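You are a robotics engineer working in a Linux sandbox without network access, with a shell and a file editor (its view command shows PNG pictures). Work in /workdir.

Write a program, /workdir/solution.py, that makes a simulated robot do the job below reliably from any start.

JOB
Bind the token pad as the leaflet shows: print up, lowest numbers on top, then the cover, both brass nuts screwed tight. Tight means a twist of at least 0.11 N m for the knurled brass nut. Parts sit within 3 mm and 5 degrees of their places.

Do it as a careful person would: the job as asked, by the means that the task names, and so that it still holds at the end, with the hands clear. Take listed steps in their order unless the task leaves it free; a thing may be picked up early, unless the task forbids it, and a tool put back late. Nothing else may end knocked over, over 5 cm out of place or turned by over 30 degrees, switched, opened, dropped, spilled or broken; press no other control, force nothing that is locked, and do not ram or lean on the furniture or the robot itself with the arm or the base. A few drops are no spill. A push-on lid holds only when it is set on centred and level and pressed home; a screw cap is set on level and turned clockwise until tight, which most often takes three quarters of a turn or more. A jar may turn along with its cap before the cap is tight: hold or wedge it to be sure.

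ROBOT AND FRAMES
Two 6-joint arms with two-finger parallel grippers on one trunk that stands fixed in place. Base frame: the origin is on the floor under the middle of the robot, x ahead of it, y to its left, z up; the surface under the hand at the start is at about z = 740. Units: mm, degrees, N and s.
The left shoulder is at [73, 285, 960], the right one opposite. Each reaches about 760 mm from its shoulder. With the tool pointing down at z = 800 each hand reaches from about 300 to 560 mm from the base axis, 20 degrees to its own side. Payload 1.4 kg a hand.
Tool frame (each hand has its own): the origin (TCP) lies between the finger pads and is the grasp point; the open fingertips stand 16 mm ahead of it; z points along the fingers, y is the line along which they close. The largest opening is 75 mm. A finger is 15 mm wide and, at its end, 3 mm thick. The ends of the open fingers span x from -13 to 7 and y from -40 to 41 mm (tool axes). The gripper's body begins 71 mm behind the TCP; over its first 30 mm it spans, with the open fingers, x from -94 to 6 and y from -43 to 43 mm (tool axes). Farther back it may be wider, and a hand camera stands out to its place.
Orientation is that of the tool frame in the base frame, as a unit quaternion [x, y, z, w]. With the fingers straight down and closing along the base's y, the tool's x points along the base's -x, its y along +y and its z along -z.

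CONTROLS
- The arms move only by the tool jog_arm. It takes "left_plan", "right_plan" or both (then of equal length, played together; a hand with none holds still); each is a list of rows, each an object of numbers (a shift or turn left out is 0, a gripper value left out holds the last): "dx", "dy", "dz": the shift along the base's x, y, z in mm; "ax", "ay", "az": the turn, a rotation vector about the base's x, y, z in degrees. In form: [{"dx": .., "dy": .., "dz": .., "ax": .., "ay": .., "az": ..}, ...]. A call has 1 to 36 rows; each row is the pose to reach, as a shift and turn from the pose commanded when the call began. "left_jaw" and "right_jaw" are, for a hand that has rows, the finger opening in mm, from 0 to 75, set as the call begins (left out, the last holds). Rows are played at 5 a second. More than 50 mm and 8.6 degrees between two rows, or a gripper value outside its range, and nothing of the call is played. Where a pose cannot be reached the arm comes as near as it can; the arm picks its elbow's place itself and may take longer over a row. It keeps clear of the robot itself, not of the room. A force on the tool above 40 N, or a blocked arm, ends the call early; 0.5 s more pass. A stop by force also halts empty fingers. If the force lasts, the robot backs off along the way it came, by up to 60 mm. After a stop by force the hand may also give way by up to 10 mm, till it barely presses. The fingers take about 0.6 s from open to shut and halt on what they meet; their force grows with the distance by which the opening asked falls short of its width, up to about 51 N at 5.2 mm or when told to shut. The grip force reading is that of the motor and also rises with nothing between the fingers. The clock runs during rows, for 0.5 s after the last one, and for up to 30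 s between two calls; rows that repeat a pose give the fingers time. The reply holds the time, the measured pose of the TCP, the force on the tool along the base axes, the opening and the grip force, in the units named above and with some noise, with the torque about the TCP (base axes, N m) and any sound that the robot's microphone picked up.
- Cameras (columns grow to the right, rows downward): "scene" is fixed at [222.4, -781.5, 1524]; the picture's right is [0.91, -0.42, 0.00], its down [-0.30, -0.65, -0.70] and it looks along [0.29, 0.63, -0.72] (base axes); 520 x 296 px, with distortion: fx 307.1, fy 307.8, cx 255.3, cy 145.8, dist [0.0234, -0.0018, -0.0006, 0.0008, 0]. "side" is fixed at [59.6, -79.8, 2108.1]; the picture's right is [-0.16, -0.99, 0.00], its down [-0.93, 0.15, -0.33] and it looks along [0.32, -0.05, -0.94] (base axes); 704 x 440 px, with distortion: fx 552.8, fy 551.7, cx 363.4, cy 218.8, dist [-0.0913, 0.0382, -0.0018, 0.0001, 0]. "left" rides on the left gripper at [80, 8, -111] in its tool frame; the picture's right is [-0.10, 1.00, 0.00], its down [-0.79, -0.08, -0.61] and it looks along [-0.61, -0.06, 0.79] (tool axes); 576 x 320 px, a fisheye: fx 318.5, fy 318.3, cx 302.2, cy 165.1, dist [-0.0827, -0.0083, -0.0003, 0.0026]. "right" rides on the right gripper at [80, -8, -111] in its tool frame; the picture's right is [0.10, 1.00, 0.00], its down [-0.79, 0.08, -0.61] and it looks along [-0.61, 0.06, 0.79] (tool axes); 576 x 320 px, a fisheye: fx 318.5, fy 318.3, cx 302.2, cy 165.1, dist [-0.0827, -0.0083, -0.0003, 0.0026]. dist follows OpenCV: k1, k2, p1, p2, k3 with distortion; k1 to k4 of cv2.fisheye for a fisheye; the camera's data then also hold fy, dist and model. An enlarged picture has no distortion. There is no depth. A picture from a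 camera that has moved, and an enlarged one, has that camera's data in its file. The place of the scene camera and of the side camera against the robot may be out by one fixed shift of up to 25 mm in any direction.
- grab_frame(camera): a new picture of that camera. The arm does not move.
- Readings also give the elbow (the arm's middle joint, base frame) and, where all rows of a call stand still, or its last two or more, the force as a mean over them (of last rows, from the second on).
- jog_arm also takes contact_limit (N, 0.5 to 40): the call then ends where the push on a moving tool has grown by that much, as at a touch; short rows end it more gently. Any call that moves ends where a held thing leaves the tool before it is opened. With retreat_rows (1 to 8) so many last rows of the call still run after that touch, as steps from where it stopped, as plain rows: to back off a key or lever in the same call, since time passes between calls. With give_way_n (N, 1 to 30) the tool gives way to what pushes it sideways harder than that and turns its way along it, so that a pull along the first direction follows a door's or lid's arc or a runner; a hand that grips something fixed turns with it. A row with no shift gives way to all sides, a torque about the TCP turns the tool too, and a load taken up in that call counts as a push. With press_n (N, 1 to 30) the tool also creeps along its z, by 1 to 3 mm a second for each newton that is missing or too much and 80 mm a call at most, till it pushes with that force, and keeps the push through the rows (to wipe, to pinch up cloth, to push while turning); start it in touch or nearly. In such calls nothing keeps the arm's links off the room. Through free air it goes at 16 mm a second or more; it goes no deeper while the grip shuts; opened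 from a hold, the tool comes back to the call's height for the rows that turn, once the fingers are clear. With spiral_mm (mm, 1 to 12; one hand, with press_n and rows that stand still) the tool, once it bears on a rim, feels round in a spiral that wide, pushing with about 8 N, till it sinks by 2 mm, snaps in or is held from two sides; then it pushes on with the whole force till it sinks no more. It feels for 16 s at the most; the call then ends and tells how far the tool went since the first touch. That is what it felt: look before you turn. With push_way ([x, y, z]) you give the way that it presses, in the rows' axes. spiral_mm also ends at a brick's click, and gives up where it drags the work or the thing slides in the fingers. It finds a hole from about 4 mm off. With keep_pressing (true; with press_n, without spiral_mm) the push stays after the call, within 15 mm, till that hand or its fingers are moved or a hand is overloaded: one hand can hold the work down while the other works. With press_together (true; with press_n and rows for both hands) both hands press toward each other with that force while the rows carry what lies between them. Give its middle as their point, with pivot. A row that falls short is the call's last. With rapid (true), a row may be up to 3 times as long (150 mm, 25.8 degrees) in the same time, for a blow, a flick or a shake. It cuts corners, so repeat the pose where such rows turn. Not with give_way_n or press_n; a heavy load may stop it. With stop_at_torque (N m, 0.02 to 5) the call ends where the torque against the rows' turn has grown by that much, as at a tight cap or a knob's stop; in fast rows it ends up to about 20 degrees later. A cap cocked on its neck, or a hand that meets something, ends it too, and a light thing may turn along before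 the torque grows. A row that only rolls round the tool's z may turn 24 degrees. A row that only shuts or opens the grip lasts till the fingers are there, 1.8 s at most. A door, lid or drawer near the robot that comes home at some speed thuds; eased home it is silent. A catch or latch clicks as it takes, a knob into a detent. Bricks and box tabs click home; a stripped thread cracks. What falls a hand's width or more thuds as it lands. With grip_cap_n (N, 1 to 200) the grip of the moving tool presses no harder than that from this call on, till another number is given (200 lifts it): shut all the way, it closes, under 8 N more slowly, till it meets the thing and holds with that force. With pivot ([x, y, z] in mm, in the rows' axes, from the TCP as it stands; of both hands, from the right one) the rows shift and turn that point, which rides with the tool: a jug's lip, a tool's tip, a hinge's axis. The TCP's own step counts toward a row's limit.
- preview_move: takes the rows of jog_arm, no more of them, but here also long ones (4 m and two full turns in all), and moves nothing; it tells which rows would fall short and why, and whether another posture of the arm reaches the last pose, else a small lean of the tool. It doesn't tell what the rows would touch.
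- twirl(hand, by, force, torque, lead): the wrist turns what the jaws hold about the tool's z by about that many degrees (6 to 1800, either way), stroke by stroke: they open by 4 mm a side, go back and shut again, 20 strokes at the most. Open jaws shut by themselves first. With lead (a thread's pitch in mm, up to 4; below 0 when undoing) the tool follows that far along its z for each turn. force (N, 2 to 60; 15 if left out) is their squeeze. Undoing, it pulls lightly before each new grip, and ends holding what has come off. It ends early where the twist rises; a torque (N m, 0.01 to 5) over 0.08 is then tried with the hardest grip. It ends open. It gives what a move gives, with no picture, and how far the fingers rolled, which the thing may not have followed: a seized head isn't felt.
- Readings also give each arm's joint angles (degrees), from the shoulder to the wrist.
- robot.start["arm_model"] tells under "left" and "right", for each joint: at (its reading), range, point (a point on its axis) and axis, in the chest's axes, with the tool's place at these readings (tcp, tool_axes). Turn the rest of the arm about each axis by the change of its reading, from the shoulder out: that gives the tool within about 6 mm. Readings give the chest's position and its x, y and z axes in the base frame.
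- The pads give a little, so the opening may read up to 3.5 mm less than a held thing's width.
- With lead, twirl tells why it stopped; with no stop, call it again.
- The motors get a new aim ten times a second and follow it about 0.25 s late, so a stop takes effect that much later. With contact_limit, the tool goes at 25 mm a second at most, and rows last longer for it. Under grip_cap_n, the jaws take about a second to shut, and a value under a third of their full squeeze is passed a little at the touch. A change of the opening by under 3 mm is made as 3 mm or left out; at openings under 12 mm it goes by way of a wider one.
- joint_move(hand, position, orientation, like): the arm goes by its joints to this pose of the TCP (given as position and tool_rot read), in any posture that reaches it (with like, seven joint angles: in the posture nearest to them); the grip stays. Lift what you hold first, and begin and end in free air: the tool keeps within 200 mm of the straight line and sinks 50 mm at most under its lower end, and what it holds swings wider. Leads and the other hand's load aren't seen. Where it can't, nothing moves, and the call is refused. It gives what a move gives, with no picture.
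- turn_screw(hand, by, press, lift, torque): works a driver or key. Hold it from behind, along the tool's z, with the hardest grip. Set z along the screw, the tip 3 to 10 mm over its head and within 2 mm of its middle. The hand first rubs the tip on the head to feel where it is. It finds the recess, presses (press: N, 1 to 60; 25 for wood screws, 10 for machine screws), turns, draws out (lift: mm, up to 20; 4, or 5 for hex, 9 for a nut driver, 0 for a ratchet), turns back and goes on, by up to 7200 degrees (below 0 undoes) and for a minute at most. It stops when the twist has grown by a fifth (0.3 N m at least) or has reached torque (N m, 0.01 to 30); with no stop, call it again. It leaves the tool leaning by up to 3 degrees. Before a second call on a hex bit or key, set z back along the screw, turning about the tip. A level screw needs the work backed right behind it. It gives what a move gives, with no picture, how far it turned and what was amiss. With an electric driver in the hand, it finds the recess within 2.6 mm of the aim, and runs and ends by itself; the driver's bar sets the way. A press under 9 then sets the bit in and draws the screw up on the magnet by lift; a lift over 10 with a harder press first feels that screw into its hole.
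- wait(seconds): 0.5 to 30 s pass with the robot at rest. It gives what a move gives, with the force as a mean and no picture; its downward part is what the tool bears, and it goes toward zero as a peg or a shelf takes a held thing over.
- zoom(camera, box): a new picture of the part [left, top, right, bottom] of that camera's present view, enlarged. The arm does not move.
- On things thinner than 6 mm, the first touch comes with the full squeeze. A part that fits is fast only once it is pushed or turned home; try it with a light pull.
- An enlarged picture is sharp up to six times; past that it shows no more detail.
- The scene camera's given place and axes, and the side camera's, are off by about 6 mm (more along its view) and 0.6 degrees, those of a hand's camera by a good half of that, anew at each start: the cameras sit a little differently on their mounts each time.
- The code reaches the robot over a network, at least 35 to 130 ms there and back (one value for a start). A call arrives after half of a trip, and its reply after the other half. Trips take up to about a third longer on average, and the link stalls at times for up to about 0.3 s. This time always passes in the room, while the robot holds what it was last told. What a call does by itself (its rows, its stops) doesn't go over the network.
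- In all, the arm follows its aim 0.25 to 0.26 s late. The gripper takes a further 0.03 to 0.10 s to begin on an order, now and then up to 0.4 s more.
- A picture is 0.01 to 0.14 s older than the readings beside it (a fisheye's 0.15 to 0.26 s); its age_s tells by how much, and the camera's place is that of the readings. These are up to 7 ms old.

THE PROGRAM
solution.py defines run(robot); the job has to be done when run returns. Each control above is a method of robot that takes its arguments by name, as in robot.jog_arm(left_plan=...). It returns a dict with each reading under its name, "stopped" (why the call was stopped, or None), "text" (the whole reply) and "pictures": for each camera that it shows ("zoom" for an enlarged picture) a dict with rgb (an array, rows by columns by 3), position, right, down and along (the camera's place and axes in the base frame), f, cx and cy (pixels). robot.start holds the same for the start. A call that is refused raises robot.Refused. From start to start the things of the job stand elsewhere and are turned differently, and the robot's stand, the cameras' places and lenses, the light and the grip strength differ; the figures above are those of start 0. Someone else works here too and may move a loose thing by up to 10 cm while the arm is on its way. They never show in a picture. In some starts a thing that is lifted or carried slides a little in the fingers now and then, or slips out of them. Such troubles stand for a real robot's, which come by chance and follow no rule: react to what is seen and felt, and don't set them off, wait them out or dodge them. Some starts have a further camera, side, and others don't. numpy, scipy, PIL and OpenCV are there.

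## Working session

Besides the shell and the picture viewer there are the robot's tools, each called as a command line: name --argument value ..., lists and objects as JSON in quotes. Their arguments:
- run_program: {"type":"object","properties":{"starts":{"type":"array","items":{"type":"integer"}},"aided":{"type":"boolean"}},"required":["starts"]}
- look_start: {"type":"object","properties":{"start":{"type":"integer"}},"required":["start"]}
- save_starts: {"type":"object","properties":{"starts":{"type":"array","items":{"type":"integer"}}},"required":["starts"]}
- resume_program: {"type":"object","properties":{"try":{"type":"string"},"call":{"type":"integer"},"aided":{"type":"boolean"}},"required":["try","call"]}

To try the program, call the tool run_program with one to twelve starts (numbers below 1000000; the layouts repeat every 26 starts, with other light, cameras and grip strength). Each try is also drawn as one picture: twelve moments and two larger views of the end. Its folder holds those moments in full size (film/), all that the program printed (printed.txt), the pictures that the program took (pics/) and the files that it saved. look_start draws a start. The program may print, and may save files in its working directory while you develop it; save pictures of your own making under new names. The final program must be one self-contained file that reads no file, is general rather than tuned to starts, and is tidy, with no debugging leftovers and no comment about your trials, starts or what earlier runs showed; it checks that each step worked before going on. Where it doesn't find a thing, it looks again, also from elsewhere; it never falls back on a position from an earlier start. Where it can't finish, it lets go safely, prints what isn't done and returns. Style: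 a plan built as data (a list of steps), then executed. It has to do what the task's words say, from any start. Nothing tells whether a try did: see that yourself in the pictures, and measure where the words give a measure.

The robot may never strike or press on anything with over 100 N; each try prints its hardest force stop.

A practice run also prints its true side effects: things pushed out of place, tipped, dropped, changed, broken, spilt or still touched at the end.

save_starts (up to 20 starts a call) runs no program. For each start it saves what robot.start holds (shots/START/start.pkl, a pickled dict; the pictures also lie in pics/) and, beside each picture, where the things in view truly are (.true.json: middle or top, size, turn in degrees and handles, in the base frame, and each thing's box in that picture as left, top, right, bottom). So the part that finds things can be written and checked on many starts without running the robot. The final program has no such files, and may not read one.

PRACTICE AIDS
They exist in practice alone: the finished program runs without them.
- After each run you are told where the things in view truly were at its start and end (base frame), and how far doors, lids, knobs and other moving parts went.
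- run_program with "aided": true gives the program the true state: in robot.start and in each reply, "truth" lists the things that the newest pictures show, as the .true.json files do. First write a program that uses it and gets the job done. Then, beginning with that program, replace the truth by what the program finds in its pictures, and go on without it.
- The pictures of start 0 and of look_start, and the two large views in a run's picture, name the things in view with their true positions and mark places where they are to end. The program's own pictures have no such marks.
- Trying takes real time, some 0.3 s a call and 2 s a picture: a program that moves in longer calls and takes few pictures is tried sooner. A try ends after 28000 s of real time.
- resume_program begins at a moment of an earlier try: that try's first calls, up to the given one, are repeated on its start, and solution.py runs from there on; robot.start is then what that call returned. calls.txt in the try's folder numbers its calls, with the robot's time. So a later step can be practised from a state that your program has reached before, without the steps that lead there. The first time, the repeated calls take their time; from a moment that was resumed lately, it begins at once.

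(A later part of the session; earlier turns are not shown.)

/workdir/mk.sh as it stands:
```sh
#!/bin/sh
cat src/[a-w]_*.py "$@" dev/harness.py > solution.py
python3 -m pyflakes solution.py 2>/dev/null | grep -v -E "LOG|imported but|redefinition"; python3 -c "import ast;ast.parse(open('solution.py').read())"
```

```bash
cd /workdir && cat src/e_bench.py src/f_plan.py
```

```text
# ----------------------------------------------------------- the workplace

WADS = ("blue", "green", "yellow", "pink")
REST = np.array([112.0, 40.0, 14.0])
LOOKOUTS = ((0, 250, 985, 2), (55, 260, 985, 3), (45, 340, 1000, 22), (15, 340, 1000, 22), (-20, 330, 1000, 22))


def top_points(length, width):
    return table_grid((0, 0), (1, 1), 1 / 12, 0)[:, ::3].reshape(-1, 3) * [length / 2, width / 2, 1]


class Bench:
    """Both arms, and what is known of the things on the table."""

    def __init__(self, robot):
        self.link, self.calibration = Link(robot), Calibration()
        self.arms = [Arm(self.link, hand, self.calibration) for hand in HANDS]
        self.slabs, self.nuts, self.rests, self.bumps = {}, [], [], []
        self.stack, self.turns, self.printed = ["board"], [0.0, 0.0], {}

    def level(self, name):
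        """The height at which a part's top is expected."""
        if name == "nut":
            return TABLE + NUT_HEIGHT
        if name in self.stack:
            return TABLE + sum(THICKNESS[below] for below in self.stack[:self.stack.index(name) + 1])
        raised = name == "cover" and (name not in self.slabs or self.slabs[name][2, 3] > TABLE + 10)
        return TABLE + THICKNESS[name] + raised * REST[2]

    def pad(self, above=0.0):
        """The frame of the pad's top, or one that much higher."""
        return levelled(self.slabs[self.stack[-1]], self.level(self.stack[-1]) + above)

    def heads(self, pad=None):
        """Where the posts end."""
        return apply(levelled(self.pad() if pad is None else pad, TABLE + POST_TOP), HOLES)

    def on_posts(self, frame):
        """Whether a slab at this frame has the posts in its holes."""
        if self.stack[-1] not in self.slabs:
            return False
        return np.linalg.norm((apply(frame, HOLES) - self.heads())[:, :2], axis=1).max() < 12

    def note(self, name, frame):
        if name == "nut":
            self.nuts = [other for other in self.nuts if distance(other, frame) > 21] + [frame]
            return
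        self.slabs[name] = frame
        if name in self.stack or self.on_posts(frame):
            return
        gap = frame[2, 3] - TABLE - THICKNESS[name]
        if name == "cover" and abs(gap - REST[2]) < 5:
            self.rests = [other for other in self.rests if distance(other, frame) > 21] + [frame]
        if gap > 8 or tilt_of(frame) > 3.5:
            self.bumps.append(frame)    # something lies under the slab there

    def forget(self, name, frame):
        self.slabs.pop(name, None)
        self.nuts = [other for other in self.nuts if name != "nut" or distance(other, frame) > 21]

    def obstacles(self, name, frame):
        """Points on all that stands on the table, but for the part that lies at this frame."""
        points = [apply(other, top_points(LENGTH, WIDTH)) for kind, other in self.slabs.items() if kind != name]
        points += [apply(other, nut_points()) for other in self.nuts if name != "nut" or distance(other, frame) > 21]
        points += [apply(rest, top_points(*REST[:2])) - THICKNESS["cover"] * UP for rest in self.rests
                   if name != "cover" or distance(rest, frame) > 21]
        if name not in self.stack and self.stack[-1] in self.slabs:
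            points += [self.heads() - drop * UP for drop in np.arange(0, POST_TOP, 5)]
        return np.vstack([np.zeros((0, 3)), *points])

    def park(self, arm):
        parked = arm.radial(*LOOKOUTS[-1])
        if distance(arm.tool(), parked) > 30:
            arm.travel(parked)

    def go(self, arm, target):
        """Travels there, with the other arm out of the way."""
        self.park(next(other for other in self.arms if other is not arm))
        arm.travel(target)

    # ---- looking

    def measure(self, arm, name, guess):
        """A close look at a part that lies about there; its frame, or None."""
        frame = self.measure_nut(arm, guess) if name == "nut" else self.measure_slab(arm, name, guess)
        if frame is not None:
            self.forget(name, guess)
            self.note(name, frame)
        return frame

    def measure_nut(self, arm, guess):
        on_pad = guess[2, 3] > self.level("nut") + 25
        level = self.pad(NUT_HEIGHT)[2, 3] if on_pad else self.level("nut")
        for _ in range(2):
            guess = levelled(guess, level)
            frame = fit_nut(arm.look(apply(guess, nut_points(10 if on_pad else 22))), guess)
            if frame is None or distance(frame, guess) < 12:
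                break
            guess = frame
        return None if frame is None else levelled(frame, level)

    def fit_from(self, view, name, start, tilt):
        """Fits a slab that may be tilted by about so much against that start; None if the picture doesn't bear it out."""
        leeway = (60, 60, 30, tilt, tilt, 20)
        frame, clarity = facing(view, name, fit_slab(view, name, start, leeway, 48).frame)
        if name in self.stack[1:]:
            frame, clarity = (frame if frame[:3, 0] @ self.pad()[:3, 0] > 0 else frame @ HALF_TURN), 1.0
        fit = fit_slab(view, name, frame, leeway, 8)
        debug_fit(self, view, name, fit, tilt, clarity, print_share(view, fit.frame))
        clear = clarity > 0.25 or tilt_of(fit.frame) > 45
        return fit if fit.good and clear and foot_of(name, fit.frame) > TABLE - 8 else None

    def fit_fallen(self, view, name, near):
        """The best fit of a slab that has come to rest on or against the pad, or None."""
        fits = []
        for rise, leans in ((45, (0, -30, 30)), (25, (0, -25, 25)), (33, (-55, 55, -85, 85))):
            place = search_blob(view, name, TABLE + rise, near[:2, 3])
            for lean in () if place is None else leans:
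                start = place @ pose(rot=turn((1, 0, 0), lean))
                if apply(inverse(start), view.pose[:3, 3])[2] > 40:
                    fits.append(self.fit_from(view, name, start, 20))
        return max((fit for fit in fits if fit and fit.support.sum() > 3.3), key=lambda fit: fit.support.sum(), default=None)

    def measure_slab(self, arm, name, guess):
        for _ in range(2):
            view = arm.look(apply(guess, slab_corners(22, (0, 30 if name == "board" else 0))))
            places = [place for place, _ in search_slab(view, name, guess[2, 3], guess[:2, 3], (170, 170))]
            nearest = min(places, key=lambda place: distance(place, guess), default=guess)
            guess = guess if tilt_of(guess) > 4 and distance(nearest, guess) < 20 else nearest
            fit = self.fit_from(view, name, guess, 6)
            if name not in self.stack and not (fit and fit.support.sum() > 4):
                fallen = self.fit_fallen(view, name, guess)
                fit = fallen if not fit or fallen and fallen.support.sum() > fit.support.sum() + 0.5 else fit
            if fit:
                in_camera = inverse(view.pose) @ fit.frame
                self.printed[name] = print_share(view, fit.frame) > 0.03
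                if name not in self.stack and self.on_posts(fit.frame):
                    self.calibration.observe(arm, view, name, fit, self.pad(THICKNESS[name])[2, 3])
                elif name != "cover" or name in self.stack:
                    self.calibration.observe(arm, view, name, fit, self.level(name))
                return arm.place(view).pose @ in_camera
            if not places or view.shows(view.project(apply(guess, slab_corners()))).all():
                break
        return None

    def scan(self, arm, names):
        """Looks for these parts in a wide picture from where the arm is; gives the frames found, by name."""
        view, found = arm.look(), {}
        for name in names:
            if name == "nut":
                guesses = search_nuts(arm.place(view))
            else:
                guesses = [place for place, share in search_slab(arm.place(view), name, self.level(name)) if share > 0.5]
            looks = (self.measure(arm, name, guess) for guess in guesses
                     if distance(guess, view.pose) < 620 and guess[0, 3] < 790)
            frames = list(itertools.islice((frame for frame in looks if frame is not None), 3 if name == "nut" else 1))
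            if name == "nut":
                self.nuts = frames + [nut for nut in self.nuts if all(distance(nut, frame) > 40 for frame in frames)]
            if frames:
                found[name] = frames[0]
        return found

    def survey(self):
        for arm in self.arms:
            self.park(arm)
        for arm in self.arms:
            arm.calibrate_camera()
            for lookout in LOOKOUTS:
                self.go(arm, arm.radial(*lookout))
                self.scan(arm, [*WADS, "board", "cover", "nut"])

    def overlooks(self, point):
        """Arms and poses from which that point shows well, best first."""
        for arm in sorted(self.arms, key=lambda arm: np.linalg.norm((point - arm.kinematics.base)[:2])):
            radius = np.linalg.norm((point - arm.kinematics.base)[:2])
            tools = [arm.radial(swing - arm.side * arm.azimuth(point), np.clip(radius - 70, 230, 470), height,
                                np.clip((radius - 500) / 8, 0, 25)) for swing, height in ((0, 900), (16, 960), (-16, 930))]
            tools[1:1] = [pointing((*point[:2], 870), arm.azimuth(point) + yaw) for yaw in (-85, 85)]
            yield from ((arm, tool) for tool in tools if radius < 800 and arm.margin(tool) > 0)

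    def locate(self, name, hint):
        """A part's present frame: where it was seen last, or else wherever it is."""
        for arm, tool in itertools.islice(self.overlooks(hint[:3, 3]), 5) if hint is not None else ():
            self.go(arm, tool)
            frame = self.measure(arm, name, hint)
            frame = self.scan(arm, [name]).get(name) if frame is None else frame
            if frame is not None:
                return frame
        if hint is not None and name not in self.stack:
            self.forget(name, hint)
        for arm, lookout in itertools.product(self.arms, LOOKOUTS):
            self.go(arm, arm.radial(*lookout))
            frame = self.scan(arm, [name]).get(name)
            if frame is not None:
                return frame
        raise Trouble(f"the {name} is nowhere to be seen")


# --------------------------------------------------------- choosing a grasp

Move = collections.namedtuple("Move", "arm stance grip ends")
LIFT = 76.0
SPOTS = np.array([flat_pose(x, y, TABLE, yaw) for x in range(280, 541, 30) for y in range(-360, 361, 30)
                  for yaw in range(0, 360, 20)])
SLIDES = np.array([length * heading(yaw) for length in (25, 45, 70, 100) for yaw in range(0, 360, 20)])
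POSTS = np.vstack([HOLES + rise * UP for rise in np.arange(5, POST_TOP, 5)])


def grasp_pose(offset, yaw, pitch, depth, lean=0):
    """The tool in a part's frame, with the fingertips that far along its x and that deep beside it."""
    tool = pose(rot=turn((1, 0, 0), lean)) @ pointing((0, 0, 0), yaw, pitch)
    lowest = apply(tool, [(7, 0, 16), (-8, 0, 16)])[:, 2].min()
    contact = apply(tool, (7 * np.clip(pitch / 45, -1, 1), 0, 16))
    return shifted(tool, [offset - contact[0], -contact[1], -depth - lowest])


def is_propped(frame):
    """Whether a slab leans steeply, with one long edge on the posts."""
    return abs(frame[2, 1]) > np.sin(np.radians(16))


def righted(name, frame):
    """The frame that the hand goes by: a propped slab is handled like a level one a little above its foot."""
    if not is_propped(frame):
        return frame
    top = foot_of(name, frame) + height_of(name) + np.interp(tilt_of(frame), (45, 55, 70, 85), (2, 10, 14, 26))
    return flat_pose(*apply(frame, -height_of(name) / 2 * UP)[:2], top, yaw_of(frame))


def stances(name, frame):
    """The frames, against a part's own, that its grasps may be set in."""
    yield inverse(frame) @ righted(name, frame)
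    if 0.1 < abs(frame[2, 1]) < 0.7:
        way = np.sign(frame[2, 1])
        edge = np.array([0, -way * WIDTH / 2, 0])
        yield pose(edge + [0, 5 * way, 0.35 * height_of(name)], turn((1, 0, 0), -0.8 * way * height_of(name))) @ pose(-edge)


def grasps(name, height, exact):
    """The ways to take a part with its top at that height, and how awkward each is.
    Exact ones hold it squarely and leave the camera a steep view, as the posts call for."""
    if name == "nut":
        ways = itertools.product([0], range(0, 360, 20), [0], [0] if exact else (0, 15, 28, 38, 45), [(0, 7.5)])
    else:
        if name in WADS:
            leans = [(0, 8.0), (-4, 6.0), (4, 6.0)]
        elif TABLE + 10 < height < TABLE + 25:
            leans = [(0, 5.0), (-4, 6.5), (4, 6.5), (-8, 8.0), (8, 8.0)]
        else:
            leans = [(0, 3.5)]
        if exact:
            ways = itertools.product((-20, 0, 20), (0, 180), [0], (-8, 0, 8, 16), leans[:1])
        else:
            ways = itertools.product(range(-60, 61, 20), (0, 180), (0, -14, 14, -27, 27), (-10, 0, 10, 20, 30, 38, 45), leans)
    grips, awkward = zip(*[(grasp_pose(offset, yaw + skew, pitch, depth, lean),
                            0.3 * abs(offset) + 0.6 * abs(pitch) + 2.5 * abs(skew) + 15 * abs(lean))
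                           for offset, yaw, skew, pitch, (lean, depth) in ways])
    return np.array(grips), np.array(awkward)


def touches(name):
    """The ways to set the shut fingertips on a part's top, and how awkward each is."""
    spots = [(0, 0, 0)] if name == "nut" else itertools.product((-55, -20, 20, 55), (-14, 0, 14), [0])
    tools, awkward = [], []
    for spot, yaw, (pitch, roll) in itertools.product(spots, range(0, 360, 20), ((0, 0), (25, 0), (40, 0), (55, 90), (55, -90))):
        if name == "nut" or np.linalg.norm(HOLES - spot, axis=1).min() > 15:
            tool = pointing(spot, yaw, pitch) @ pose(-16 * UP, turn(UP, roll))
            tools.append(shifted(tool, -apply(tool, list(itertools.product((7, -8), (-3, 3), [16])))[:, 2].min() * UP))
            awkward.append(0.8 * pitch + 0.2 * abs(spot[0]) + 0.8 * abs(spot[1]))
    return np.array(tools), np.array(awkward)


def efforts(arms, frames, grips, lift=LIFT):
    """By arm, frame and grip: how near to its limits the arm works there; infinite where it can't."""
    tools = frames[:, None] @ grips
    margins = np.array([np.minimum(arm.margin(tools), arm.margin(shifted(tools, lift * UP)) + 4) for arm in arms])
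    return np.where(margins > 4, 2.5 * np.maximum(20 - margins, 0), np.inf)


def grasp_costs(bench, name, frames):
    """How awkward it is to take a part that lies at each of these frames."""
    grips, awkward = grasps(name, frames[0, 2, 3], False)
    easiest = np.argsort(awkward)[:400]
    return (awkward[easiest] + efforts(bench.arms, frames, grips[easiest])).min((0, 2))


def clearance(tool, obstacles, opening=OPEN):
    """How far the hand keeps from these points."""
    points = apply(inverse(tool), obstacles)
    return outside([*gripper_hulls(opening), CAMERA_HULL], points[np.linalg.norm(points, axis=1) < 230]).min(initial=99)


def room_at(points, obstacles):
    """How far each point is from the nearest obstacle, seen from above."""
    return np.minimum(cKDTree(obstacles[:, :2]).query(points[..., :2])[0], 200)


def free_spots(bench, name, frame):
    """Places on the table where there is room to lay the part down."""
    spots = shifted(SPOTS, height_of(name) * UP)
    middles = apply(spots, [(x, 0, 0) for x in ([0] if name == "nut" else (-55, -28, 0, 28, 55))])
    bumps = [apply(bump, top_points(*REST[:2])) for bump in bench.bumps]
    room = room_at(middles, np.vstack([bench.obstacles(name, frame), *bumps])).min(1)
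    keep = room > 52
    if name != "board":
        keep &= np.linalg.norm(spots[:, None, :2, 3] - bench.heads()[:, :2], axis=2).min(1) > 110
    return spots[keep], 0.3 * np.maximum(80 - room[keep], 0)


def best_move(bench, name, frame, ends, costs, exact):
    """The handiest way to carry a part to one of these frames; None if there is none.
    The costs are those of the frames, for both arms or for each."""
    obstacles = bench.obstacles(name, frame)
    for stance in () if exact and is_propped(frame) or not len(ends) else stances(name, frame):
        place = frame @ stance
        grips, awkward = grasps(name, place[2, 3], exact)
        start = awkward + efforts(bench.arms, place[None], grips)
        least = start.min((0, 1))
        if tilt_of(place) > 5:
            least[apply(place @ grips, [(0, -40, 16), (0, 40, 16)])[..., 2].min(1) < TABLE - 1] = np.inf
        if tilt_of(ends[0]) > 90:
            least[((ends[0] @ grips)[:, 2, 2] > -0.2) | ((ends[0] @ grips)[:, 2, 3] < TABLE + 110)] = np.inf
        usable = (i for i in np.argsort(least) if np.isfinite(least[i]) and clearance(place @ grips[i], obstacles) > 2.5
                  and (name != "board" or clearance(grips[i], POSTS) > 2.5))
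        usable = list(itertools.islice(usable, 40))
        total = start[..., usable] + efforts(bench.arms, ends, grips[usable]) + costs[..., None] if usable else []
        for index in np.argsort(total, axis=None)[:600]:
            hand, end, way = np.unravel_index(index, total.shape)
            grip = grips[usable[way]]
            if np.isfinite(total[hand, end, way]) and (exact or clearance(ends[end] @ grip, obstacles) > 5):
                debug('move', name, exact, HANDS[hand], round(total[hand, end, way]), 'grip', grip[:3, 3], round(yaw_of(grip) + 180), round(180 - tilt_of(grip)), 'to', ends[end][:3, 3], round(yaw_of(ends[end])), 'stance', round(tilt_of(stance)))
                return Move(bench.arms[hand], stance, grip, ends[np.argsort(total[hand, :, way])])
    return None


def best_slide(bench, name, frame, costs_at):
    """The handiest way to drag a part to frames for which that function gives low costs; None if there is none."""
    obstacles, ends = bench.obstacles(name, frame), shifted(np.tile(frame, (len(SLIDES), 1, 1)), SLIDES)
    ends[:, 2, 3] = frame[2, 3] if name in bench.stack else TABLE + height_of(name)
    face = apply(frame, nut_points() if name == "nut" else top_points(LENGTH, WIDTH))
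    room = room_at(face + np.linspace(0, 1, 8)[:, None, None, None] * SLIDES[:, None], obstacles).min(-1)
    lengths = np.linalg.norm(SLIDES, axis=1)
    costs = np.minimum(costs_at(ends), 500 + np.linalg.norm(ends[:, :2, 3] - [330, 0], axis=1)) + 0.3 * lengths
    costs += 6 * np.maximum(26 - room[-1], 0) + 25 * np.maximum(np.minimum(room[0], 12) - room.min(0), 0)
    grips, awkward = touches(name)
    total = awkward + efforts(bench.arms, frame[None], grips) + efforts(bench.arms, ends, grips) + costs[:, None]
    for index in np.argsort(total, axis=None)[:600]:
        hand, end, way = np.unravel_index(index, total.shape)
        clear = all(clearance(place @ grips[way], obstacles, 0) > 3 for place in (frame, ends[end]))
        if np.isfinite(total[hand, end, way]) and clear and (name not in bench.stack or clearance(grips[way], POSTS, 0) > 12):
            debug('slide', name, HANDS[hand], round(total[hand, end, way]), 'grip', grips[way][:3, 3], round(180 - tilt_of(grips[way])), 'by', SLIDES[end], room[[0, -1], end])
            return Move(bench.arms[hand], np.eye(4), grips[way], ends[[end]])
    return None


def next_move(bench, name, frame, goals, goal_costs):
    """The move that takes a part to one of its goals, or else to a spot from where one move will;
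    and whether it is the last."""
    print_up = bench.printed.get(name, True) or tilt_of(frame) > 5
    move = best_move(bench, name, frame, goals, goal_costs, True) if print_up else overturning(bench, name, frame)
    if move:
        return move, print_up
    spots, costs = free_spots(bench, name, frame)
    grips, awkward = grasps(name, TABLE, True)
    arrival = (efforts(bench.arms, goals, grips) + goal_costs[..., None]).min(1, keepdims=True)
    if not np.isfinite(arrival).any():
        raise Trouble(f"no hand can take the {name} to the pad")
    onward = (awkward + efforts(bench.arms, spots, grips) + arrival).min((0, 2))
    onward = np.minimum(onward, 300 + np.linalg.norm(spots[:, :2, 3] - [330, 0], axis=1))
    return best_move(bench, name, frame, spots, costs + onward + 0.05 * distance(spots, frame), False), False


def overturning(bench, name, frame):
    """A move that stands a slab on its end, leaning so that it falls on its other face; or None."""
    spots, costs = free_spots(bench, name, frame)
    foot = np.array([LENGTH / 2, 0, 0])
    leaning = pose(-foot - THICKNESS[name] * UP, turn((0, 1, 0), 107)) @ pose(-foot)
    for side in (np.eye(4), HALF_TURN):
        move = best_move(bench, name, frame, spots @ leaning @ side, 3 * costs + 0.1 * distance(spots, frame), False)
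        if move:
            return move
    return None


def turning_costs(arms, heads):
    """By arm and post: how awkward it is to turn a nut there."""
    costs = []
    for arm in arms:
        frames = np.array([flat_pose(*head, arm.azimuth(head)) for head in heads])
        grips = np.array([pointing(14 * UP, yaw) for yaw in (-60, 0, 60)])
        costs.append(efforts([arm], frames, grips, 42)[0].max(1))
    return np.array(costs)


def site_costs(bench, sites):
    """How awkward it is to build the pad at each of these frames."""
    sites = shifted(sites, (TABLE - sites[:, 2:3, 3]) * UP)
    grips, awkward = grasps("blue", TABLE, True)
    costs = (awkward + efforts(bench.arms, shifted(sites, 14 * UP), grips, 90)).min((0, 2))
    return costs + sum(turning_costs(bench.arms, apply(sites, [hole + POST_TOP * UP])[:, 0]).min(0) for hole in HOLES)
```

```bash
cd /workdir && cat src/g_work.py src/h_stack.py
```

```text
# ---------------------------------------------------------- handling parts

GRIP, HARD_GRIP = 20.0, 200.0
VANTAGES = np.array(sorted(itertools.product(range(-120, 121, 10), range(-120, 121, 10), (0, 20, 40)), key=np.linalg.norm))


def sight_nut(arm, guess, normal=UP):
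    return fit_nut(arm.look(apply(guess, nut_points(14)), at_load=True), guess, normal)


def inspect(arm):
    """Measures how the part sits in the hand; gives how far it is from where it was taken to sit."""
    before = arm.held
    guess = arm.tool() @ before
    if tilt_of(guess) > 50:
        return None
    if arm.part == "nut":
        frame = sight_nut(arm, guess, unit(np.cross(UP, arm.tool()[:3, 1])))
    else:
        view = arm.look(apply(guess, slab_corners(12)), at_load=True)
        fit = fit_slab(view, arm.part, arm.tool() @ before, (30, 30, 20, 12, 12, 20), 48)
        fit = fit_slab(view, arm.part, fit.frame, (10, 10, 10, 5, 5, 5), 8)
        debug_fit(arm, view, arm.part, fit)
        frame = fit.frame if fit.good else None
    if frame is None:
        return None
    arm.carry(arm.part, inverse(arm.tool()) @ frame)
    debug('inhand', difference(inverse(before) @ arm.held, np.eye(4)))
    return np.linalg.norm(arm.load - apply(before, body_of(arm.part)), axis=1).max()


def line_up(bench, name, frame, move):
    """Looks at the part from close by and brings the hand just above it; gives its frame."""
    arm, planned = move.arm, frame
    for gap in (18, 0):
        frame = bench.measure(arm, name, frame)
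        if frame is None or distance(frame, planned) > 14 or abs(wrap(yaw_of(frame) - yaw_of(planned))) > 7:
            raise Trouble(f"the {name} isn't where it was")
        if gap:
            arm.straight(frame @ move.stance @ pose(gap * UP) @ move.grip)
    miss = difference(arm.tool(), frame @ move.stance @ pose(18 * UP) @ move.grip)
    if np.linalg.norm(miss[:2]) > (1.2 if name == "nut" else 2.0) or np.linalg.norm(miss[3:]) > 1.2:
        arm.settle(frame @ move.stance @ pose(12 * UP) @ move.grip, [[0, 0, 16]], 1.0 if name == "nut" else 1.6)
    return frame


def gripped(name, frame, move):
    """The frame of a part after the fingers have shut on it: they turn a slab square, or stand a propped one up."""
    if name == "nut":
        seen = sight_nut(move.arm, frame)
        return frame if seen is None else seen
    width, diagonal = move.arm.reading("width"), np.hypot(WIDTH, THICKNESS[name])
    if width > WIDTH - 1.5 or abs(frame[2, 1]) < 0.1:
        return frame @ move.stance @ pose(rot=turn(UP, 0.7 * wrap(2 * yaw_of(move.grip)) / 2))
    lean = np.degrees(np.arccos(WIDTH / diagonal) + np.arccos(width / diagonal))
    stood = frame @ move.stance @ pose(rot=turn((1, 0, 0), np.copysign(lean, frame[2, 1])))
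    return shifted(stood, (foot_of(name, frame) - foot_of(name, stood)) * UP)


def take(bench, name, frame, move):
    """Picks the part up, if it still lies where the move expects it."""
    arm = move.arm
    bench.go(arm, arm.raised(frame @ move.stance @ move.grip))
    arm.open()
    if tilt_of(frame) < 50:
        frame = line_up(bench, name, frame, move)
    target = frame @ move.stance @ move.grip
    arm.straight(target, 4)
    debug('at grasp', difference(arm.tool(), target), arm.reading('wrist_force'))
    for _ in range(3):
        if arm.tool()[2, 3] > target[2, 3] + 1.5:
            arm.straight(shifted(arm.tool(), -2.2 * UP))
    if arm.tool()[2, 3] > target[2, 3] + 3:
        raise Trouble(f"the fingers don't get down beside the {name}")
    arm.jaws(0, grip_cap_n=HARD_GRIP if name == "nut" else GRIP)
    debug('shut', difference(arm.tool(), target), arm.reading('width'), arm.reading('grip_force'))
    arm.carry(name, inverse(arm.tool()) @ gripped(name, frame, move))
    bench.forget(name, frame)
    arm.straight(shifted(arm.tool(), 20 * UP), 5)
    arm.rise()
    inspect(arm)


def grip_of(arm):
    """The tool in the frame of the part that it holds."""
    return inverse(righted(arm.part, arm.tool() @ arm.held)) @ arm.tool()


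def fingertips(arm):
    return np.array([(x, y * arm.reading("width") / 2, 16) for x in (-8, 7) for y in (-1, 1)])


def overhang(arm):
    """How far the fingertips reach below the held part."""
    return -apply(inverse(arm.held), fingertips(arm))[:, 2].min() - height_of(arm.part)


def set_down(bench, arm, end):
    """Lowers the part to that frame and lets it go; gives the frame at which it is then found.
    A slab that is held on edge is tipped onto its back."""
    name, target = arm.part, end @ grip_of(arm)
    lowest = apply(target, np.vstack([arm.load, fingertips(arm)]))[:, 2].min()
    target = shifted(target, (foot_of(name, end) - lowest) * UP)
    if arm.tool()[2, 3] > target[2, 3] + 50:
        arm.straight(shifted(target, 14 * UP), 10)
    if arm.tool()[2, 3] > target[2, 3] + 1:
        arm.straight(target, 3)
    debug('lowered', difference(arm.tool(), target), arm.reading('wrist_force'))
    frame = arm.tool() @ arm.held
    if tilt_of(frame) < 16:
        sink(arm, arm.tool()[2, 3] - target[2, 3] + 0.5, 3)
    arm.open()
    if abs(frame[2, 1]) > 0.75:
        arm.straight(shifted(arm.tool(), (TABLE + 58 - arm.tool()[2, 3]) * UP), 7)
        arm.straight(shifted(arm.tool(), -55 * unit(frame[:3, 2] * [1, 1, 0])), 5)
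    arm.straight(shifted(arm.tool(), 20 * UP), 7)
    arm.rise()
    if tilt_of(end) > 90:
        end = levelled(shifted(end, 52 * unit(end[:3, 2] * [1, 1, 0])), TABLE + height_of(name))
    bench.note(name, end)
    frame = bench.measure(arm, name, end)
    return bench.locate(name, end) if frame is None else frame


def lay_down(bench, arm, spots):
    """Sets the part down on the first of these spots that the hand gets at; gives its frame."""
    grip, obstacles = grip_of(arm), bench.obstacles(arm.part, arm.tool() @ arm.held)
    spots = spots[np.minimum(arm.margin(spots @ grip), arm.margin(arm.raised(spots @ grip))) > 1]
    if not len(spots):
        raise Trouble(f"there is no room to lay the {arm.part} down")
    spot = next((spot for spot in spots[:200] if clearance(spot @ grip, obstacles) > 5), spots[0])
    bench.go(arm, arm.raised(spot @ grip))
    inspect(arm)
    return set_down(bench, arm, spot)


def drag(arm, shift):
    """Moves the tool by that much, adding what friction swallows."""
    start, length = arm.tool(), np.linalg.norm(shift)
    for step in (length + 5, 7, 7, 7, 7):
        if (arm.tool() - start)[:3, 3] @ unit(shift) < length:
            arm.straight(shifted(arm.tool(), step * unit(shift)), 4)
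    debug('drag', shift, (arm.tool() - start)[:3, 3], arm.reading('wrist_force'))


def rub(bench, arm, tool, depth, shifts, give=0.0):
    """Presses the shut fingertips on what lies under that pose, and moves them by one shift after the other.
    They follow it down as far as it may give way."""
    bench.go(arm, arm.raised(tool))
    arm.jaws(0, grip_cap_n=GRIP)
    arm.straight(shifted(tool, 6 * UP), 5)
    arm.straight(shifted(tool, -depth * UP), 2)
    debug('rub', difference(arm.tool(), tool), arm.reading('wrist_force'))
    for shift in shifts:
        while tool[2, 3] - give + 3 < arm.tool()[2, 3] and arm.reading("wrist_force")[2] < 4 and depth < give + 16:
            arm.straight(shifted(arm.tool(), -4 * UP), 2)
            depth += 4
        drag(arm, shift)
    arm.straight(shifted(arm.tool(), (depth + 20) * UP), 6)
    let_go(bench)


def slide(bench, name, frame, costs_at):
    """Drags a part over the table to where that function's costs are low; gives its frame."""
    move = best_slide(bench, name, frame, costs_at)
    if move is None:
        raise Trouble(f"no hand gets at the {name} where it lies")
    end = levelled(move.ends[0], move.ends[0, 2, 3])
    rub(bench, move.arm, frame @ move.grip, 12, [(end - frame)[:3, 3]])
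    bench.forget(name, frame)
    bench.note(name, end)
    return bench.locate(name, end)


def fetch(bench, name, frame, goals, goal_costs):
    """Gets the part into a hand that can take it to one of the goals; gives that arm."""
    for _ in range(6):
        move, last = next_move(bench, name, frame, goals, goal_costs)
        if move is None:
            frame = slide(bench, name, frame, lambda ends: grasp_costs(bench, name, ends))
            continue
        take(bench, name, frame, move)
        if last:
            return move.arm
        frame = lay_down(bench, move.arm, move.ends)
    raise Trouble(f"the {name} doesn't come to lie handily")


def vantage(arm, tool, heads):
    """The pose nearest to that one from which the camera sees these post heads past the load."""
    tools = shifted(np.tile(tool, (len(VANTAGES), 1, 1)), VANTAGES)
    local = (heads - tools[:, None, :3, 3]) @ tool[:3, :3]
    eye = arm.lens.pose[:3, 3]
    sights = eye + np.linspace(0.2, 1, 40)[:, None, None, None] * (local - eye)
    free = outside([*gripper_hulls(float(arm.reading("width"))), arm.load], sights).min((0, 2)) > 7
    shown = arm.lens.shows(arm.lens.project(local), 12).all(1)
    fine = np.flatnonzero(free & shown & (arm.margin(tools) > 5))
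    if not len(fine):
        raise Trouble("the posts can't be seen past the hand")
    return tools[fine[0]]


def sight_head(arm, head):
    view = arm.look(apply(pose(head), revolved([(13, -6), (13, 10)])))
    frame = fit_round(view, pose(head), POST_PROFILE, (10, 10, 0.01, 0.01, 0.01, 0.01), shafted=True)
    return None if frame is None else frame[:3, 3]


def sight_posts(arm, heads):
    """A level frame midway between the posts' heads, set like the pad's; None if they aren't about there."""
    seen = [sight_head(arm, head) for head in heads]
    if any(point is None for point in seen):
        return None
    eye, span = arm.eye(), seen[1] - seen[0]
    middle = eye + (np.mean(seen, 0) - eye) * np.linalg.norm(HOLES[1] - HOLES[0]) / np.linalg.norm(span)
    debug('posts', np.linalg.norm(span), middle - heads.mean(0))
    if abs(middle[2] - heads[0, 2]) > 3.5:
        return None
    return flat_pose(*middle, np.degrees(np.arctan2(span[1], span[0]))) @ pose(-HOLES.mean(0))


def sink(arm, depth, slack):
    """Goes straight down by that much, unless the hand falls behind by more than the slack."""
    goal, behind = arm.tool()[2, 3] - depth, 0.0
    while arm.tool()[2, 3] > goal + 0.7 and behind < slack:
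        before = arm.tool()
        step = np.clip(before[2, 3] - goal, 2.5, 6)
        arm.straight(shifted(before, -step * UP), 1.3)
        gained = before[2, 3] - arm.tool()[2, 3]
        behind += max(step - gained, -1)
        debug('sink', round(step, 1), difference(arm.tool(), before)[:3], arm.reading('wrist_force'))
        if gained < step / 2 and arm.reading("wrist_force")[2] > 4.5:
            break


def let_go(bench):
    """Empties both hands, laying down what they still hold, and lifts them clear."""
    for arm in bench.arms:
        name = arm.part
        if name:
            frame = levelled(arm.tool() @ arm.held, TABLE + height_of(name))
            if arm.has_hold():
                arm.rise()
                spots, costs = free_spots(bench, name, frame)
                costs = costs + efforts([arm], spots, grip_of(arm)[None]).ravel() + 0.1 * distance(spots, frame)
                lay_down(bench, arm, spots[np.argsort(costs)])
            else:
                bench.note(name, frame)
        arm.carry(None)
        arm.push(0)
        arm.open()
        arm.rise()


# ------------------------------------------------------ building the stack

def bring_pad_near(bench):
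    """Drags the pad to a better place if the hands can't work on it where it is."""
    for _ in range(4):
        if np.isfinite(site_costs(bench, bench.pad()[None])[0]):
            return
        top = bench.stack[-1]
        slide(bench, top, bench.locate(top, bench.pad()), lambda ends: 3 * site_costs(bench, ends))
    raise Trouble("the pad lies out of the hands' reach")


def place_board(bench):
    """Leaves the back board where it lies, unless the hands would work there at the limit of their reach."""
    for _ in range(3):
        frame = bench.locate("board", bench.slabs.get("board"))
        cost = site_costs(bench, frame[None])[0]
        debug('site', cost)
        if cost < 30:
            return
        spots, costs = free_spots(bench, "board", frame)
        costs += 3 * site_costs(bench, spots) + 0.1 * distance(spots, frame)
        move = best_move(bench, "board", frame, spots, costs, False)
        if move is None or site_costs(bench, move.ends[:1])[0] > cost - 15:
            break
        take(bench, "board", frame, move)
        lay_down(bench, move.arm, move.ends)
    bring_pad_near(bench)


def hovering(arm, pad):
    """The tool's pose that has the held slab a little above the posts of a pad."""
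    return levelled(pad, TABLE + POST_TOP + THICKNESS[arm.part] + 18) @ inverse(arm.held)


def close_in(arm, posts):
    """Both posts show only from far aside, and the arm's readings are exact only over short ways. So this
    sights the nearer post again from close by; gives the corrected frame, or None if the post isn't there."""
    tool = hovering(arm, posts)
    head = min(apply(posts, HOLES), key=lambda head: np.linalg.norm(head - apply(tool, arm.lens.pose[:3, 3])))
    arm.travel(vantage(arm, tool, head[None]))
    seen = sight_head(arm, head)
    debug('close', None if seen is None else seen - head, (arm.tool() - tool)[:3, 3], unit(head - arm.eye()))
    return shifted(posts, seen - head) if seen is not None and np.linalg.norm(seen - head) < 8 else None


def aim_at_posts(bench, arm):
    """Looks past the held slab for the posts; gives the frame between their heads."""
    top = bench.stack[-1]
    for _ in range(4):
        bench.go(arm, vantage(arm, hovering(arm, bench.pad()), bench.heads()))
        if inspect(arm) is None:
            raise Trouble(f"the {arm.part} can't be made out in the hand")
        posts = sight_posts(arm, bench.heads())
        posts = None if posts is None else close_in(arm, posts)
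        if posts is not None:
            bench.slabs[top] = levelled(posts, bench.level(top))
            return posts
        if bench.measure(arm, top, bench.pad()) is None:
            bench.locate(top, bench.pad())
    raise Trouble("the posts can't be made out")


def descent(name, way):
    """The frames that a slab goes through against that of the posts' heads, and how deep its holes must get.
    A hole's lower edge catches where a post's thread ends, if it rubs there. So a wad leans, and pushes
    the posts along the way it leans: then they only touch the holes' upper edges."""
    def at(depth, leaning, pushed):
        middle = HOLES.mean(0)
        place = pose(middle + [2.5 * way * pushed, -2.5 * pushed, -depth], from_rotvec([5 * leaning, 3 * way * leaning, 0]))
        return place @ pose(THICKNESS[name] * UP - middle)

    if name == "cover":
        return [at(depth, 0, 0) for depth in (*np.arange(-4.5, 6), 6, 6)], 3.0
    frames = [at(depth, 1, np.clip((depth - 4) / 8, 0, 1)) for depth in range(-7, 14)]
    return frames + [at(14, 0.6, 1), at(15, 0.3, 1), at(16, 0, 1), at(16, 0, 1)], 11.0


def back_out(arm, depths):
    """Takes the slab off the posts with its deeper end first, lest it jam there and lift the pad."""
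    high, low = apply(arm.tool() @ arm.held, HOLES)[np.argsort(depths)]
    angle = 1.4 * np.degrees(np.ptp(depths) / np.linalg.norm(low - high))
    arm.straight(pose(high, turn(np.cross(low - high, UP), angle)) @ pose(-high) @ arm.tool(), 1.5)
    arm.straight(shifted(arm.tool(), 25 * UP), 3)


def thread(bench, arm):
    """Brings the held slab's holes over the posts and down on them."""
    name = arm.part
    for number, skew in enumerate((0, 0, 0.7, -0.7)):
        posts = aim_at_posts(bench, arm) @ flat_pose(0, 0, 0, skew)
        frames, needed = descent(name, (-1) ** (number + len(bench.stack)))
        for _ in range(3):
            if overhang(arm) + THICKNESS[name] < min(2.5, THICKNESS[name] / 3):
                raise Trouble(f"the {name} has slid to the fingers' ends")
            arm.settle(posts @ frames[0] @ inverse(arm.held), apply(arm.held, HOLES), 0.5)
            slid = inspect(arm)
            if slid is not None and slid < 1.2:
                break
        arm.play([posts @ frame @ inverse(arm.held) for frame in frames[1:]])
        seen = inspect(arm) is not None
        depths = posts[2, 3] - apply(arm.tool() @ arm.held, HOLES - THICKNESS[name] * UP)[:, 2]
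        debug('RESULT', name, 'PASS' if depths.min() > needed else 'FAIL', depths, arm.reading('wrist_force'))
        if seen and depths.min() > min(needed, posts[2, 3] - bench.pad()[2, 3] - overhang(arm) - 2):
            return
        back_out(arm, depths)
    raise Trouble(f"the {name} doesn't go onto the posts")


def seat_gap(bench, name, frame):
    """How far a slab's holes are above their place on the pad."""
    return apply(frame, HOLES)[:, 2].max() - bench.pad(THICKNESS[name])[2, 3]


def is_seated(bench, name, frame):
    debug('seat', name, apply(frame, HOLES)[:, 2] - bench.pad(THICKNESS[name])[2, 3], tilt_of(frame), bench.on_posts(frame))
    return bench.on_posts(frame) and seat_gap(bench, name, frame) < 2.2 and tilt_of(frame) < 1.6


def rub_down(bench, name, frame):
    """Rubs a slab that hangs on the posts to and fro with the fingertips, so that it drops; gives its frame."""
    spot, give = apply(frame, (0, 9 if name == "cover" else 17, 0)), seat_gap(bench, name, frame)
    tools = np.array([pointing(spot + 16 * UP, yaw_of(frame) + yaw) for yaw in range(0, 360, 30)])
    tools = tools[[clearance(shifted(tool, -give * UP), bench.heads(), 0) > 4 for tool in tools]]
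    costs = efforts(bench.arms, tools, np.eye(4)[None], 40)[..., 0]
    if not np.isfinite(costs).any():
        return frame
    hand, way = np.unravel_index(costs.argmin(), costs.shape)
    strokes = [3 * heading(yaw_of(frame) + yaw) for yaw in (90, 270, 0, 180, 90, 270)]
    rub(bench, bench.arms[hand], tools[way], 6, strokes, give)
    return bench.locate(name, frame)


def rubbed_flat(bench, name, frame):
    for _ in range(3):
        if bench.on_posts(frame) and not is_propped(frame) and not is_seated(bench, name, frame):
            frame = rub_down(bench, name, frame)
    return frame


def stack(bench, name):
    """Puts a slab over the posts, flat on what is there already."""
    bring_pad_near(bench)
    frame = rubbed_flat(bench, name, bench.locate(name, bench.slabs.get(name)))
    if not is_seated(bench, name, frame):
        arm = fetch(bench, name, frame, bench.pad(THICKNESS[name])[None], np.zeros(1))
        thread(bench, arm)
        seat = levelled(arm.tool() @ arm.held, bench.pad(THICKNESS[name])[2, 3])
        bench.slabs[bench.stack[-1]] = shifted(seat, -THICKNESS[name] * UP)
        if not is_seated(bench, name, rubbed_flat(bench, name, set_down(bench, arm, seat))):
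            raise Trouble(f"the {name} doesn't lie flat on the pad")
    del bench.slabs[bench.stack[-1]]
    bench.stack.append(name)
```

```bash
cd /workdir && cat src/i_nuts.py src/j_main.py; cat drop.sh last.sh rs.sh
```

```text
# ------------------------------------------------------------------- nuts

THREAD_START = TABLE + POST_TOP - 2.2 + NUT_HEIGHT
PITCH = 1.0
STROKE = 180.0
HOLD_DOWN = 26.0        # the press that keeps the pad from turning along with a tight nut
FLEX = 0.14             # how much lower the tool reads for each newton of that press


def rolled(frame, centre, degrees):
    """The pose, turned clockwise about the upright through that point."""
    return pose(centre, turn(UP, -degrees)) @ pose(-centre) @ frame


def roll_range(arm, centre):
    """The headings between which the hand can turn clockwise about a nut there."""
    ends = []
    for way in (1, -1):
        yaws = arm.azimuth(centre) + way * np.arange(0, 112, 4)
        tools = np.array([[pointing(centre + rise * UP, yaw) for yaw in yaws] for rise in (4, 24)])
        ends.append(yaws[max(np.cumprod(arm.margin(tools).min(0) > 4).sum() - 1, 0)])
    return ends


def hand_heading(arm, centre):
    middle = arm.azimuth(centre)
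    return middle + wrap(yaw_of(arm.tool()) + 180 - middle)


def nut_top(bench, post):
    """The height of a nut's top, by the turns that it has made."""
    return max(THREAD_START - PITCH * bench.turns[post], bench.pad(NUT_HEIGHT)[2, 3])


def nuts_on_posts(bench):
    """Looks the pad over; gives the tops of the nuts on its posts, by post, and notes the loose ones."""
    cover = bench.locate("cover", bench.pad())
    arm = min(bench.arms, key=lambda arm: distance(arm.tool(), cover))
    bench.nuts, found = [nut for nut in bench.nuts if nut[2, 3] < cover[2, 3]], {}
    for guess in search_pad(arm.look(apply(cover, slab_corners(16, (0, 18)))), cover):
        nut = sight_nut(arm, guess)
        if nut is None:
            continue
        sight = nut[:3, 3] - arm.eye()
        for post, hole in enumerate(apply(cover, HOLES)):
            top = arm.eye() + sight * ((hole - arm.eye())[:2] @ sight[:2]) / (sight[:2] @ sight[:2])
            debug('on post', post, top - hole)
            if np.linalg.norm((top - hole)[:2]) < 4 and 6 < top[2] - hole[2] < 24:
                found[post] = top
                break
        else:
            bench.note("nut", levelled(nut, bench.pad(NUT_HEIGHT)[2, 3]))
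    return found


def set_nut(bench, arm, post):
    """Sets the held nut on the post's end; gives its middle. Once there it may have caught the thread,
    so the hand keeps hold of it but doesn't lift it again."""
    for _ in range(4):
        head = bench.heads()[post]
        tool = pointing(head, arm.azimuth(head) + 60)
        over = shifted(tool, head + (NUT_HEIGHT + 18) * UP - (tool @ arm.held)[:3, 3])
        bench.go(arm, vantage(arm, over, head[None]))
        if inspect(arm) is None or overhang(arm) + NUT_HEIGHT < 1.5:
            raise Trouble("the nut doesn't sit well in the fingers")
        seen = sight_head(arm, head)
        if seen is not None and np.linalg.norm(seen - head) < 8:
            break
        if bench.measure(arm, "cover", bench.pad()) is None:
            bench.locate("cover", bench.pad())
    else:
        raise Trouble("the post can't be made out")
    for _ in range(3):
        arm.settle(shifted(tool, seen + (NUT_HEIGHT + 4) * UP - (tool @ arm.held)[:3, 3]), arm.held[None, :3, 3], 0.5)
        slid = inspect(arm)
        if slid is not None and slid < 1.2:
            break
    goal = shifted(arm.tool(), -12 * UP)
    arm.straight(goal, 1.2)
    debug('RESULT nut', seen + NUT_HEIGHT * UP - (arm.tool() @ arm.held)[:3, 3], arm.reading('wrist_force'))
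    arm.pushed, bench.turns[post] = max(arm.tool()[2, 3] - goal[2, 3], 0), 0.0
    centre = np.array([*(arm.tool() @ arm.held)[:2, 3], THREAD_START])
    arm.carry(None)
    return centre


def turn_back(arm, centre):
    """Lets the nut go, lifts the fingers off it and turns back for the next stroke."""
    arm.push(0)
    now = hand_heading(arm, centre)
    span = min(STROKE, 90 * ((roll_range(arm, centre)[0] + 6 - now) // 90))
    above = pointing(centre + 24 * UP, now)
    turning = [rolled(above, centre, -angle) for angle in np.linspace(0, span, int(abs(span) / 7.7) + 2)]
    arm.play([arm.tool()] * 2 + approach(arm.tool(), above, 2) + turning + turning[-1:], 44)


def grip_nut(arm, centre):
    """Takes the nut on a post by its upper half, from above; gives its middle."""
    nut = sight_nut(arm, pose(centre))
    if nut is None or distance(nut, pose(centre)) > 14:
        raise Trouble("the nut isn't on its post")
    middle = np.array([*nut[:2, 3], centre[2]])
    target = pointing(middle + 11.5 * UP, hand_heading(arm, centre))
    arm.reach(target, 4, 2.0)
    width = arm.jaws(0, grip_cap_n=HARD_GRIP)
    debug('regrip', middle - centre, difference(arm.tool(), target)[:3], width)
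    if not -5 < width - 2 * NUT_RADIUS < 3:
        raise Trouble("the fingers have missed the nut")
    return middle


def roll(bench, arm, post, centre, degrees, **options):
    """Turns the gripped nut clockwise; gives its middle, and whether the turn was cut short."""
    tool, before = arm.tool(), hand_heading(arm, centre)
    angles = np.linspace(0, degrees, max(int(degrees / 7.7) + 2, 4))[1:]
    stopped = arm.play([rolled(tool, centre, angle) for angle in angles], **options)
    turned = before - hand_heading(arm, centre)
    bench.turns[post] += turned / 360
    drift = (arm.tool() - rolled(tool, centre, turned))[:2, 3]
    return np.array([*centre[:2] + drift, nut_top(bench, post)]), stopped


def twist(arm, count):
    """The torque that the hand turns clockwise with, as a mean of so many readings."""
    moments = [arm.reading("moment")[2]]
    for _ in range(count - 1):
        arm.link.call("wait", seconds=0.5)
        moments.append(arm.reading("moment")[2])
    return np.mean(moments)


def hold_down(arm):
    for _ in range(4):
        missing = HOLD_DOWN - arm.reading("wrist_force")[2]
        if missing > 4:
            arm.push(min(arm.pushed + min(missing, 16), 70))


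def tighten(bench, arm, post, centre, room, idle):
    """Turns on in small steps, holding the pad down through the nut; gives its middle and whether it is
    tight, which is when the torque exceeds that of the freely running nut by enough."""
    torque = 0.0
    for _ in range(int(room // 10)):
        hold_down(arm)
        centre, before = roll(bench, arm, post, centre, 10)[0], torque
        gap = arm.tool()[2, 3] + FLEX * arm.reading("wrist_force")[2] - 16 - bench.pad()[2, 3]
        torque = twist(arm, 1) - idle
        torque = twist(arm, 6) - idle if torque > 0.05 else torque
        debug('tighten', round(bench.turns[post], 2), 'torque', round(torque, 3), 'gap', round(gap, 1), arm.reading('width'), arm.reading('wrist_force'), arm.tool()[:3, 3], round(arm.pushed))
        if gap < 1.5:
            break   # fingertips that rub on the cover would falsify the torque
        if torque > 0.16 or min(torque, before) > 0.13:
            return centre, True
    return centre, False


def run_down(bench, arm, post, centre):
    """Turns the gripped nut stroke by stroke till it is tight."""
    idle, free_turns = [0.08], (THREAD_START - bench.pad(NUT_HEIGHT)[2, 3]) / PITCH - 0.6
    for _ in range(24):
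        last = max(roll_range(arm, centre)[1], arm.azimuth(centre) - STROKE / 2 - 6)
        span = min(hand_heading(arm, centre) - last, 360 * (free_turns - bench.turns[post]))
        if span > 15:
            arm.push(11)
            centre, stopped = roll(bench, arm, post, centre, span, stop_at_torque=0.14)
            debug('stroke', round(span), round(bench.turns[post], 2), centre, arm.tool()[2, 3].round(1), arm.reading('width'), arm.reading('wrist_force'), arm.reading('moment'))
            idle += [] if stopped else [twist(arm, 2)]
        room = hand_heading(arm, centre) - last
        if room > 30:
            centre, tight = tighten(bench, arm, post, centre, room, np.median(idle))
            if tight:
                return
        turn_back(arm, centre)
        centre = grip_nut(arm, centre)
    raise Trouble("the nut turns and turns without getting tight")


def screw(bench, post):
    """Screws a nut tight on that post."""
    bring_pad_near(bench)
    top = nuts_on_posts(bench).get(post)
    costs = turning_costs(bench.arms, bench.heads()[[post]])
    if top is None:
        hint = min(bench.nuts, key=lambda nut: distance(nut, bench.pad()), default=None)
        goals = np.array([flat_pose(*bench.heads()[post] + NUT_HEIGHT * UP, yaw) for yaw in range(0, 360, 20)])
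        arm = fetch(bench, "nut", bench.locate("nut", hint), goals, costs)
        centre = set_nut(bench, arm, post)
    else:
        arm, centre = bench.arms[costs.argmin()], np.array([*top[:2], nut_top(bench, post)])
        bench.go(arm, pointing(centre + 30 * UP, min(roll_range(arm, centre)[0], arm.azimuth(centre) + STROKE / 2)))
        centre = grip_nut(arm, centre)
    run_down(bench, arm, post, centre)
    let_go(bench)
    top = nuts_on_posts(bench).get(post)
    if top is None or top[2] > bench.slabs["cover"][2, 3] + NUT_HEIGHT + 4:
        raise Trouble("the nut isn't down on the cover")


# ---------------------------------------------------------------- the plan

def withdraw(bench):
    let_go(bench)
    for arm in bench.arms:
        bench.park(arm)


Step = collections.namedtuple("Step", "title action arguments")
PLAN = [
    Step("find the parts", Bench.survey, ()),
    Step("lay the back board within easy reach", place_board, ()),
    *[Step(f"put the {name} wad on the posts", stack, (name,)) for name in WADS],
    Step("put the cover on", stack, ("cover",)),
    Step("screw the first nut tight", screw, (0,)),
    Step("screw the second nut tight", screw, (1,)),
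    Step("take the hands away", withdraw, ()),
]


def carry_out(bench, step, tries=8):
    """Does a step; after a trouble it empties the hands and starts the step anew."""
    for number in range(tries):
        try:
            if number:
                let_go(bench)
            step.action(bench, *step.arguments)
            checkpoint(bench, step.title.split()[2] + str(PLAN.index(step)))
            return True
        except Trouble as trouble:
            print(f"Trouble: {trouble}")
    return False


def run(robot):
    bench = Bench(robot)
    for number, step in enumerate(PLAN):
        if not carry_out(bench, step):
            carry_out(bench, PLAN[-1], 2)
            print("Not done: " + "; ".join(step.title for step in PLAN[number:-1] or PLAN[-1:]))
            return
    print("Done: the pad is bound")
#!/bin/sh
# drop.sh run tag name dx,dy,dz step
printf "\nNAME, SHIFT, GO = '$3', ($4), $5\n" > dev/xp.py
./rs.sh $1 $2 dev/xp.py dev/x22.py
#!/bin/sh
d=$(ls -d runs/* | tail -1); echo $d
grep -E "FOUND|TRUTH|move|shut|seat |RESULT|Trouble|slide|rub|STOPPED|Error" $d/dbg.txt | uniq | cut -c1-${2:-130} | head -${1:-16}
#!/bin/sh
# rs.sh run tag extra.py... : build with an embedded checkpoint
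run=$1; tag=$2; shift; shift
./mk.sh "$@"
python3 - $run $tag <<'P'
import sys,glob,pickle,base64,zlib
f=glob.glob(f'runs/{sys.argv[1]}*/ck_{sys.argv[2]}.pkl')[0]; raw=open(f,'rb').read()
open('solution.py','a').write('STATE = %r\n'%base64.b64encode(zlib.compress(raw)).decode())
print(f,'call',pickle.loads(raw)['call'])
P
```

```bash
cd /workdir && ./mk.sh && wc -l solution.py && cp -r src dev/src_v6 && df -h /workdir | tail -1 && du -sh runs
```

```text
2126 solution.py
/dev/vda        252G  1.8G   80G   3% /
284M	runs
```

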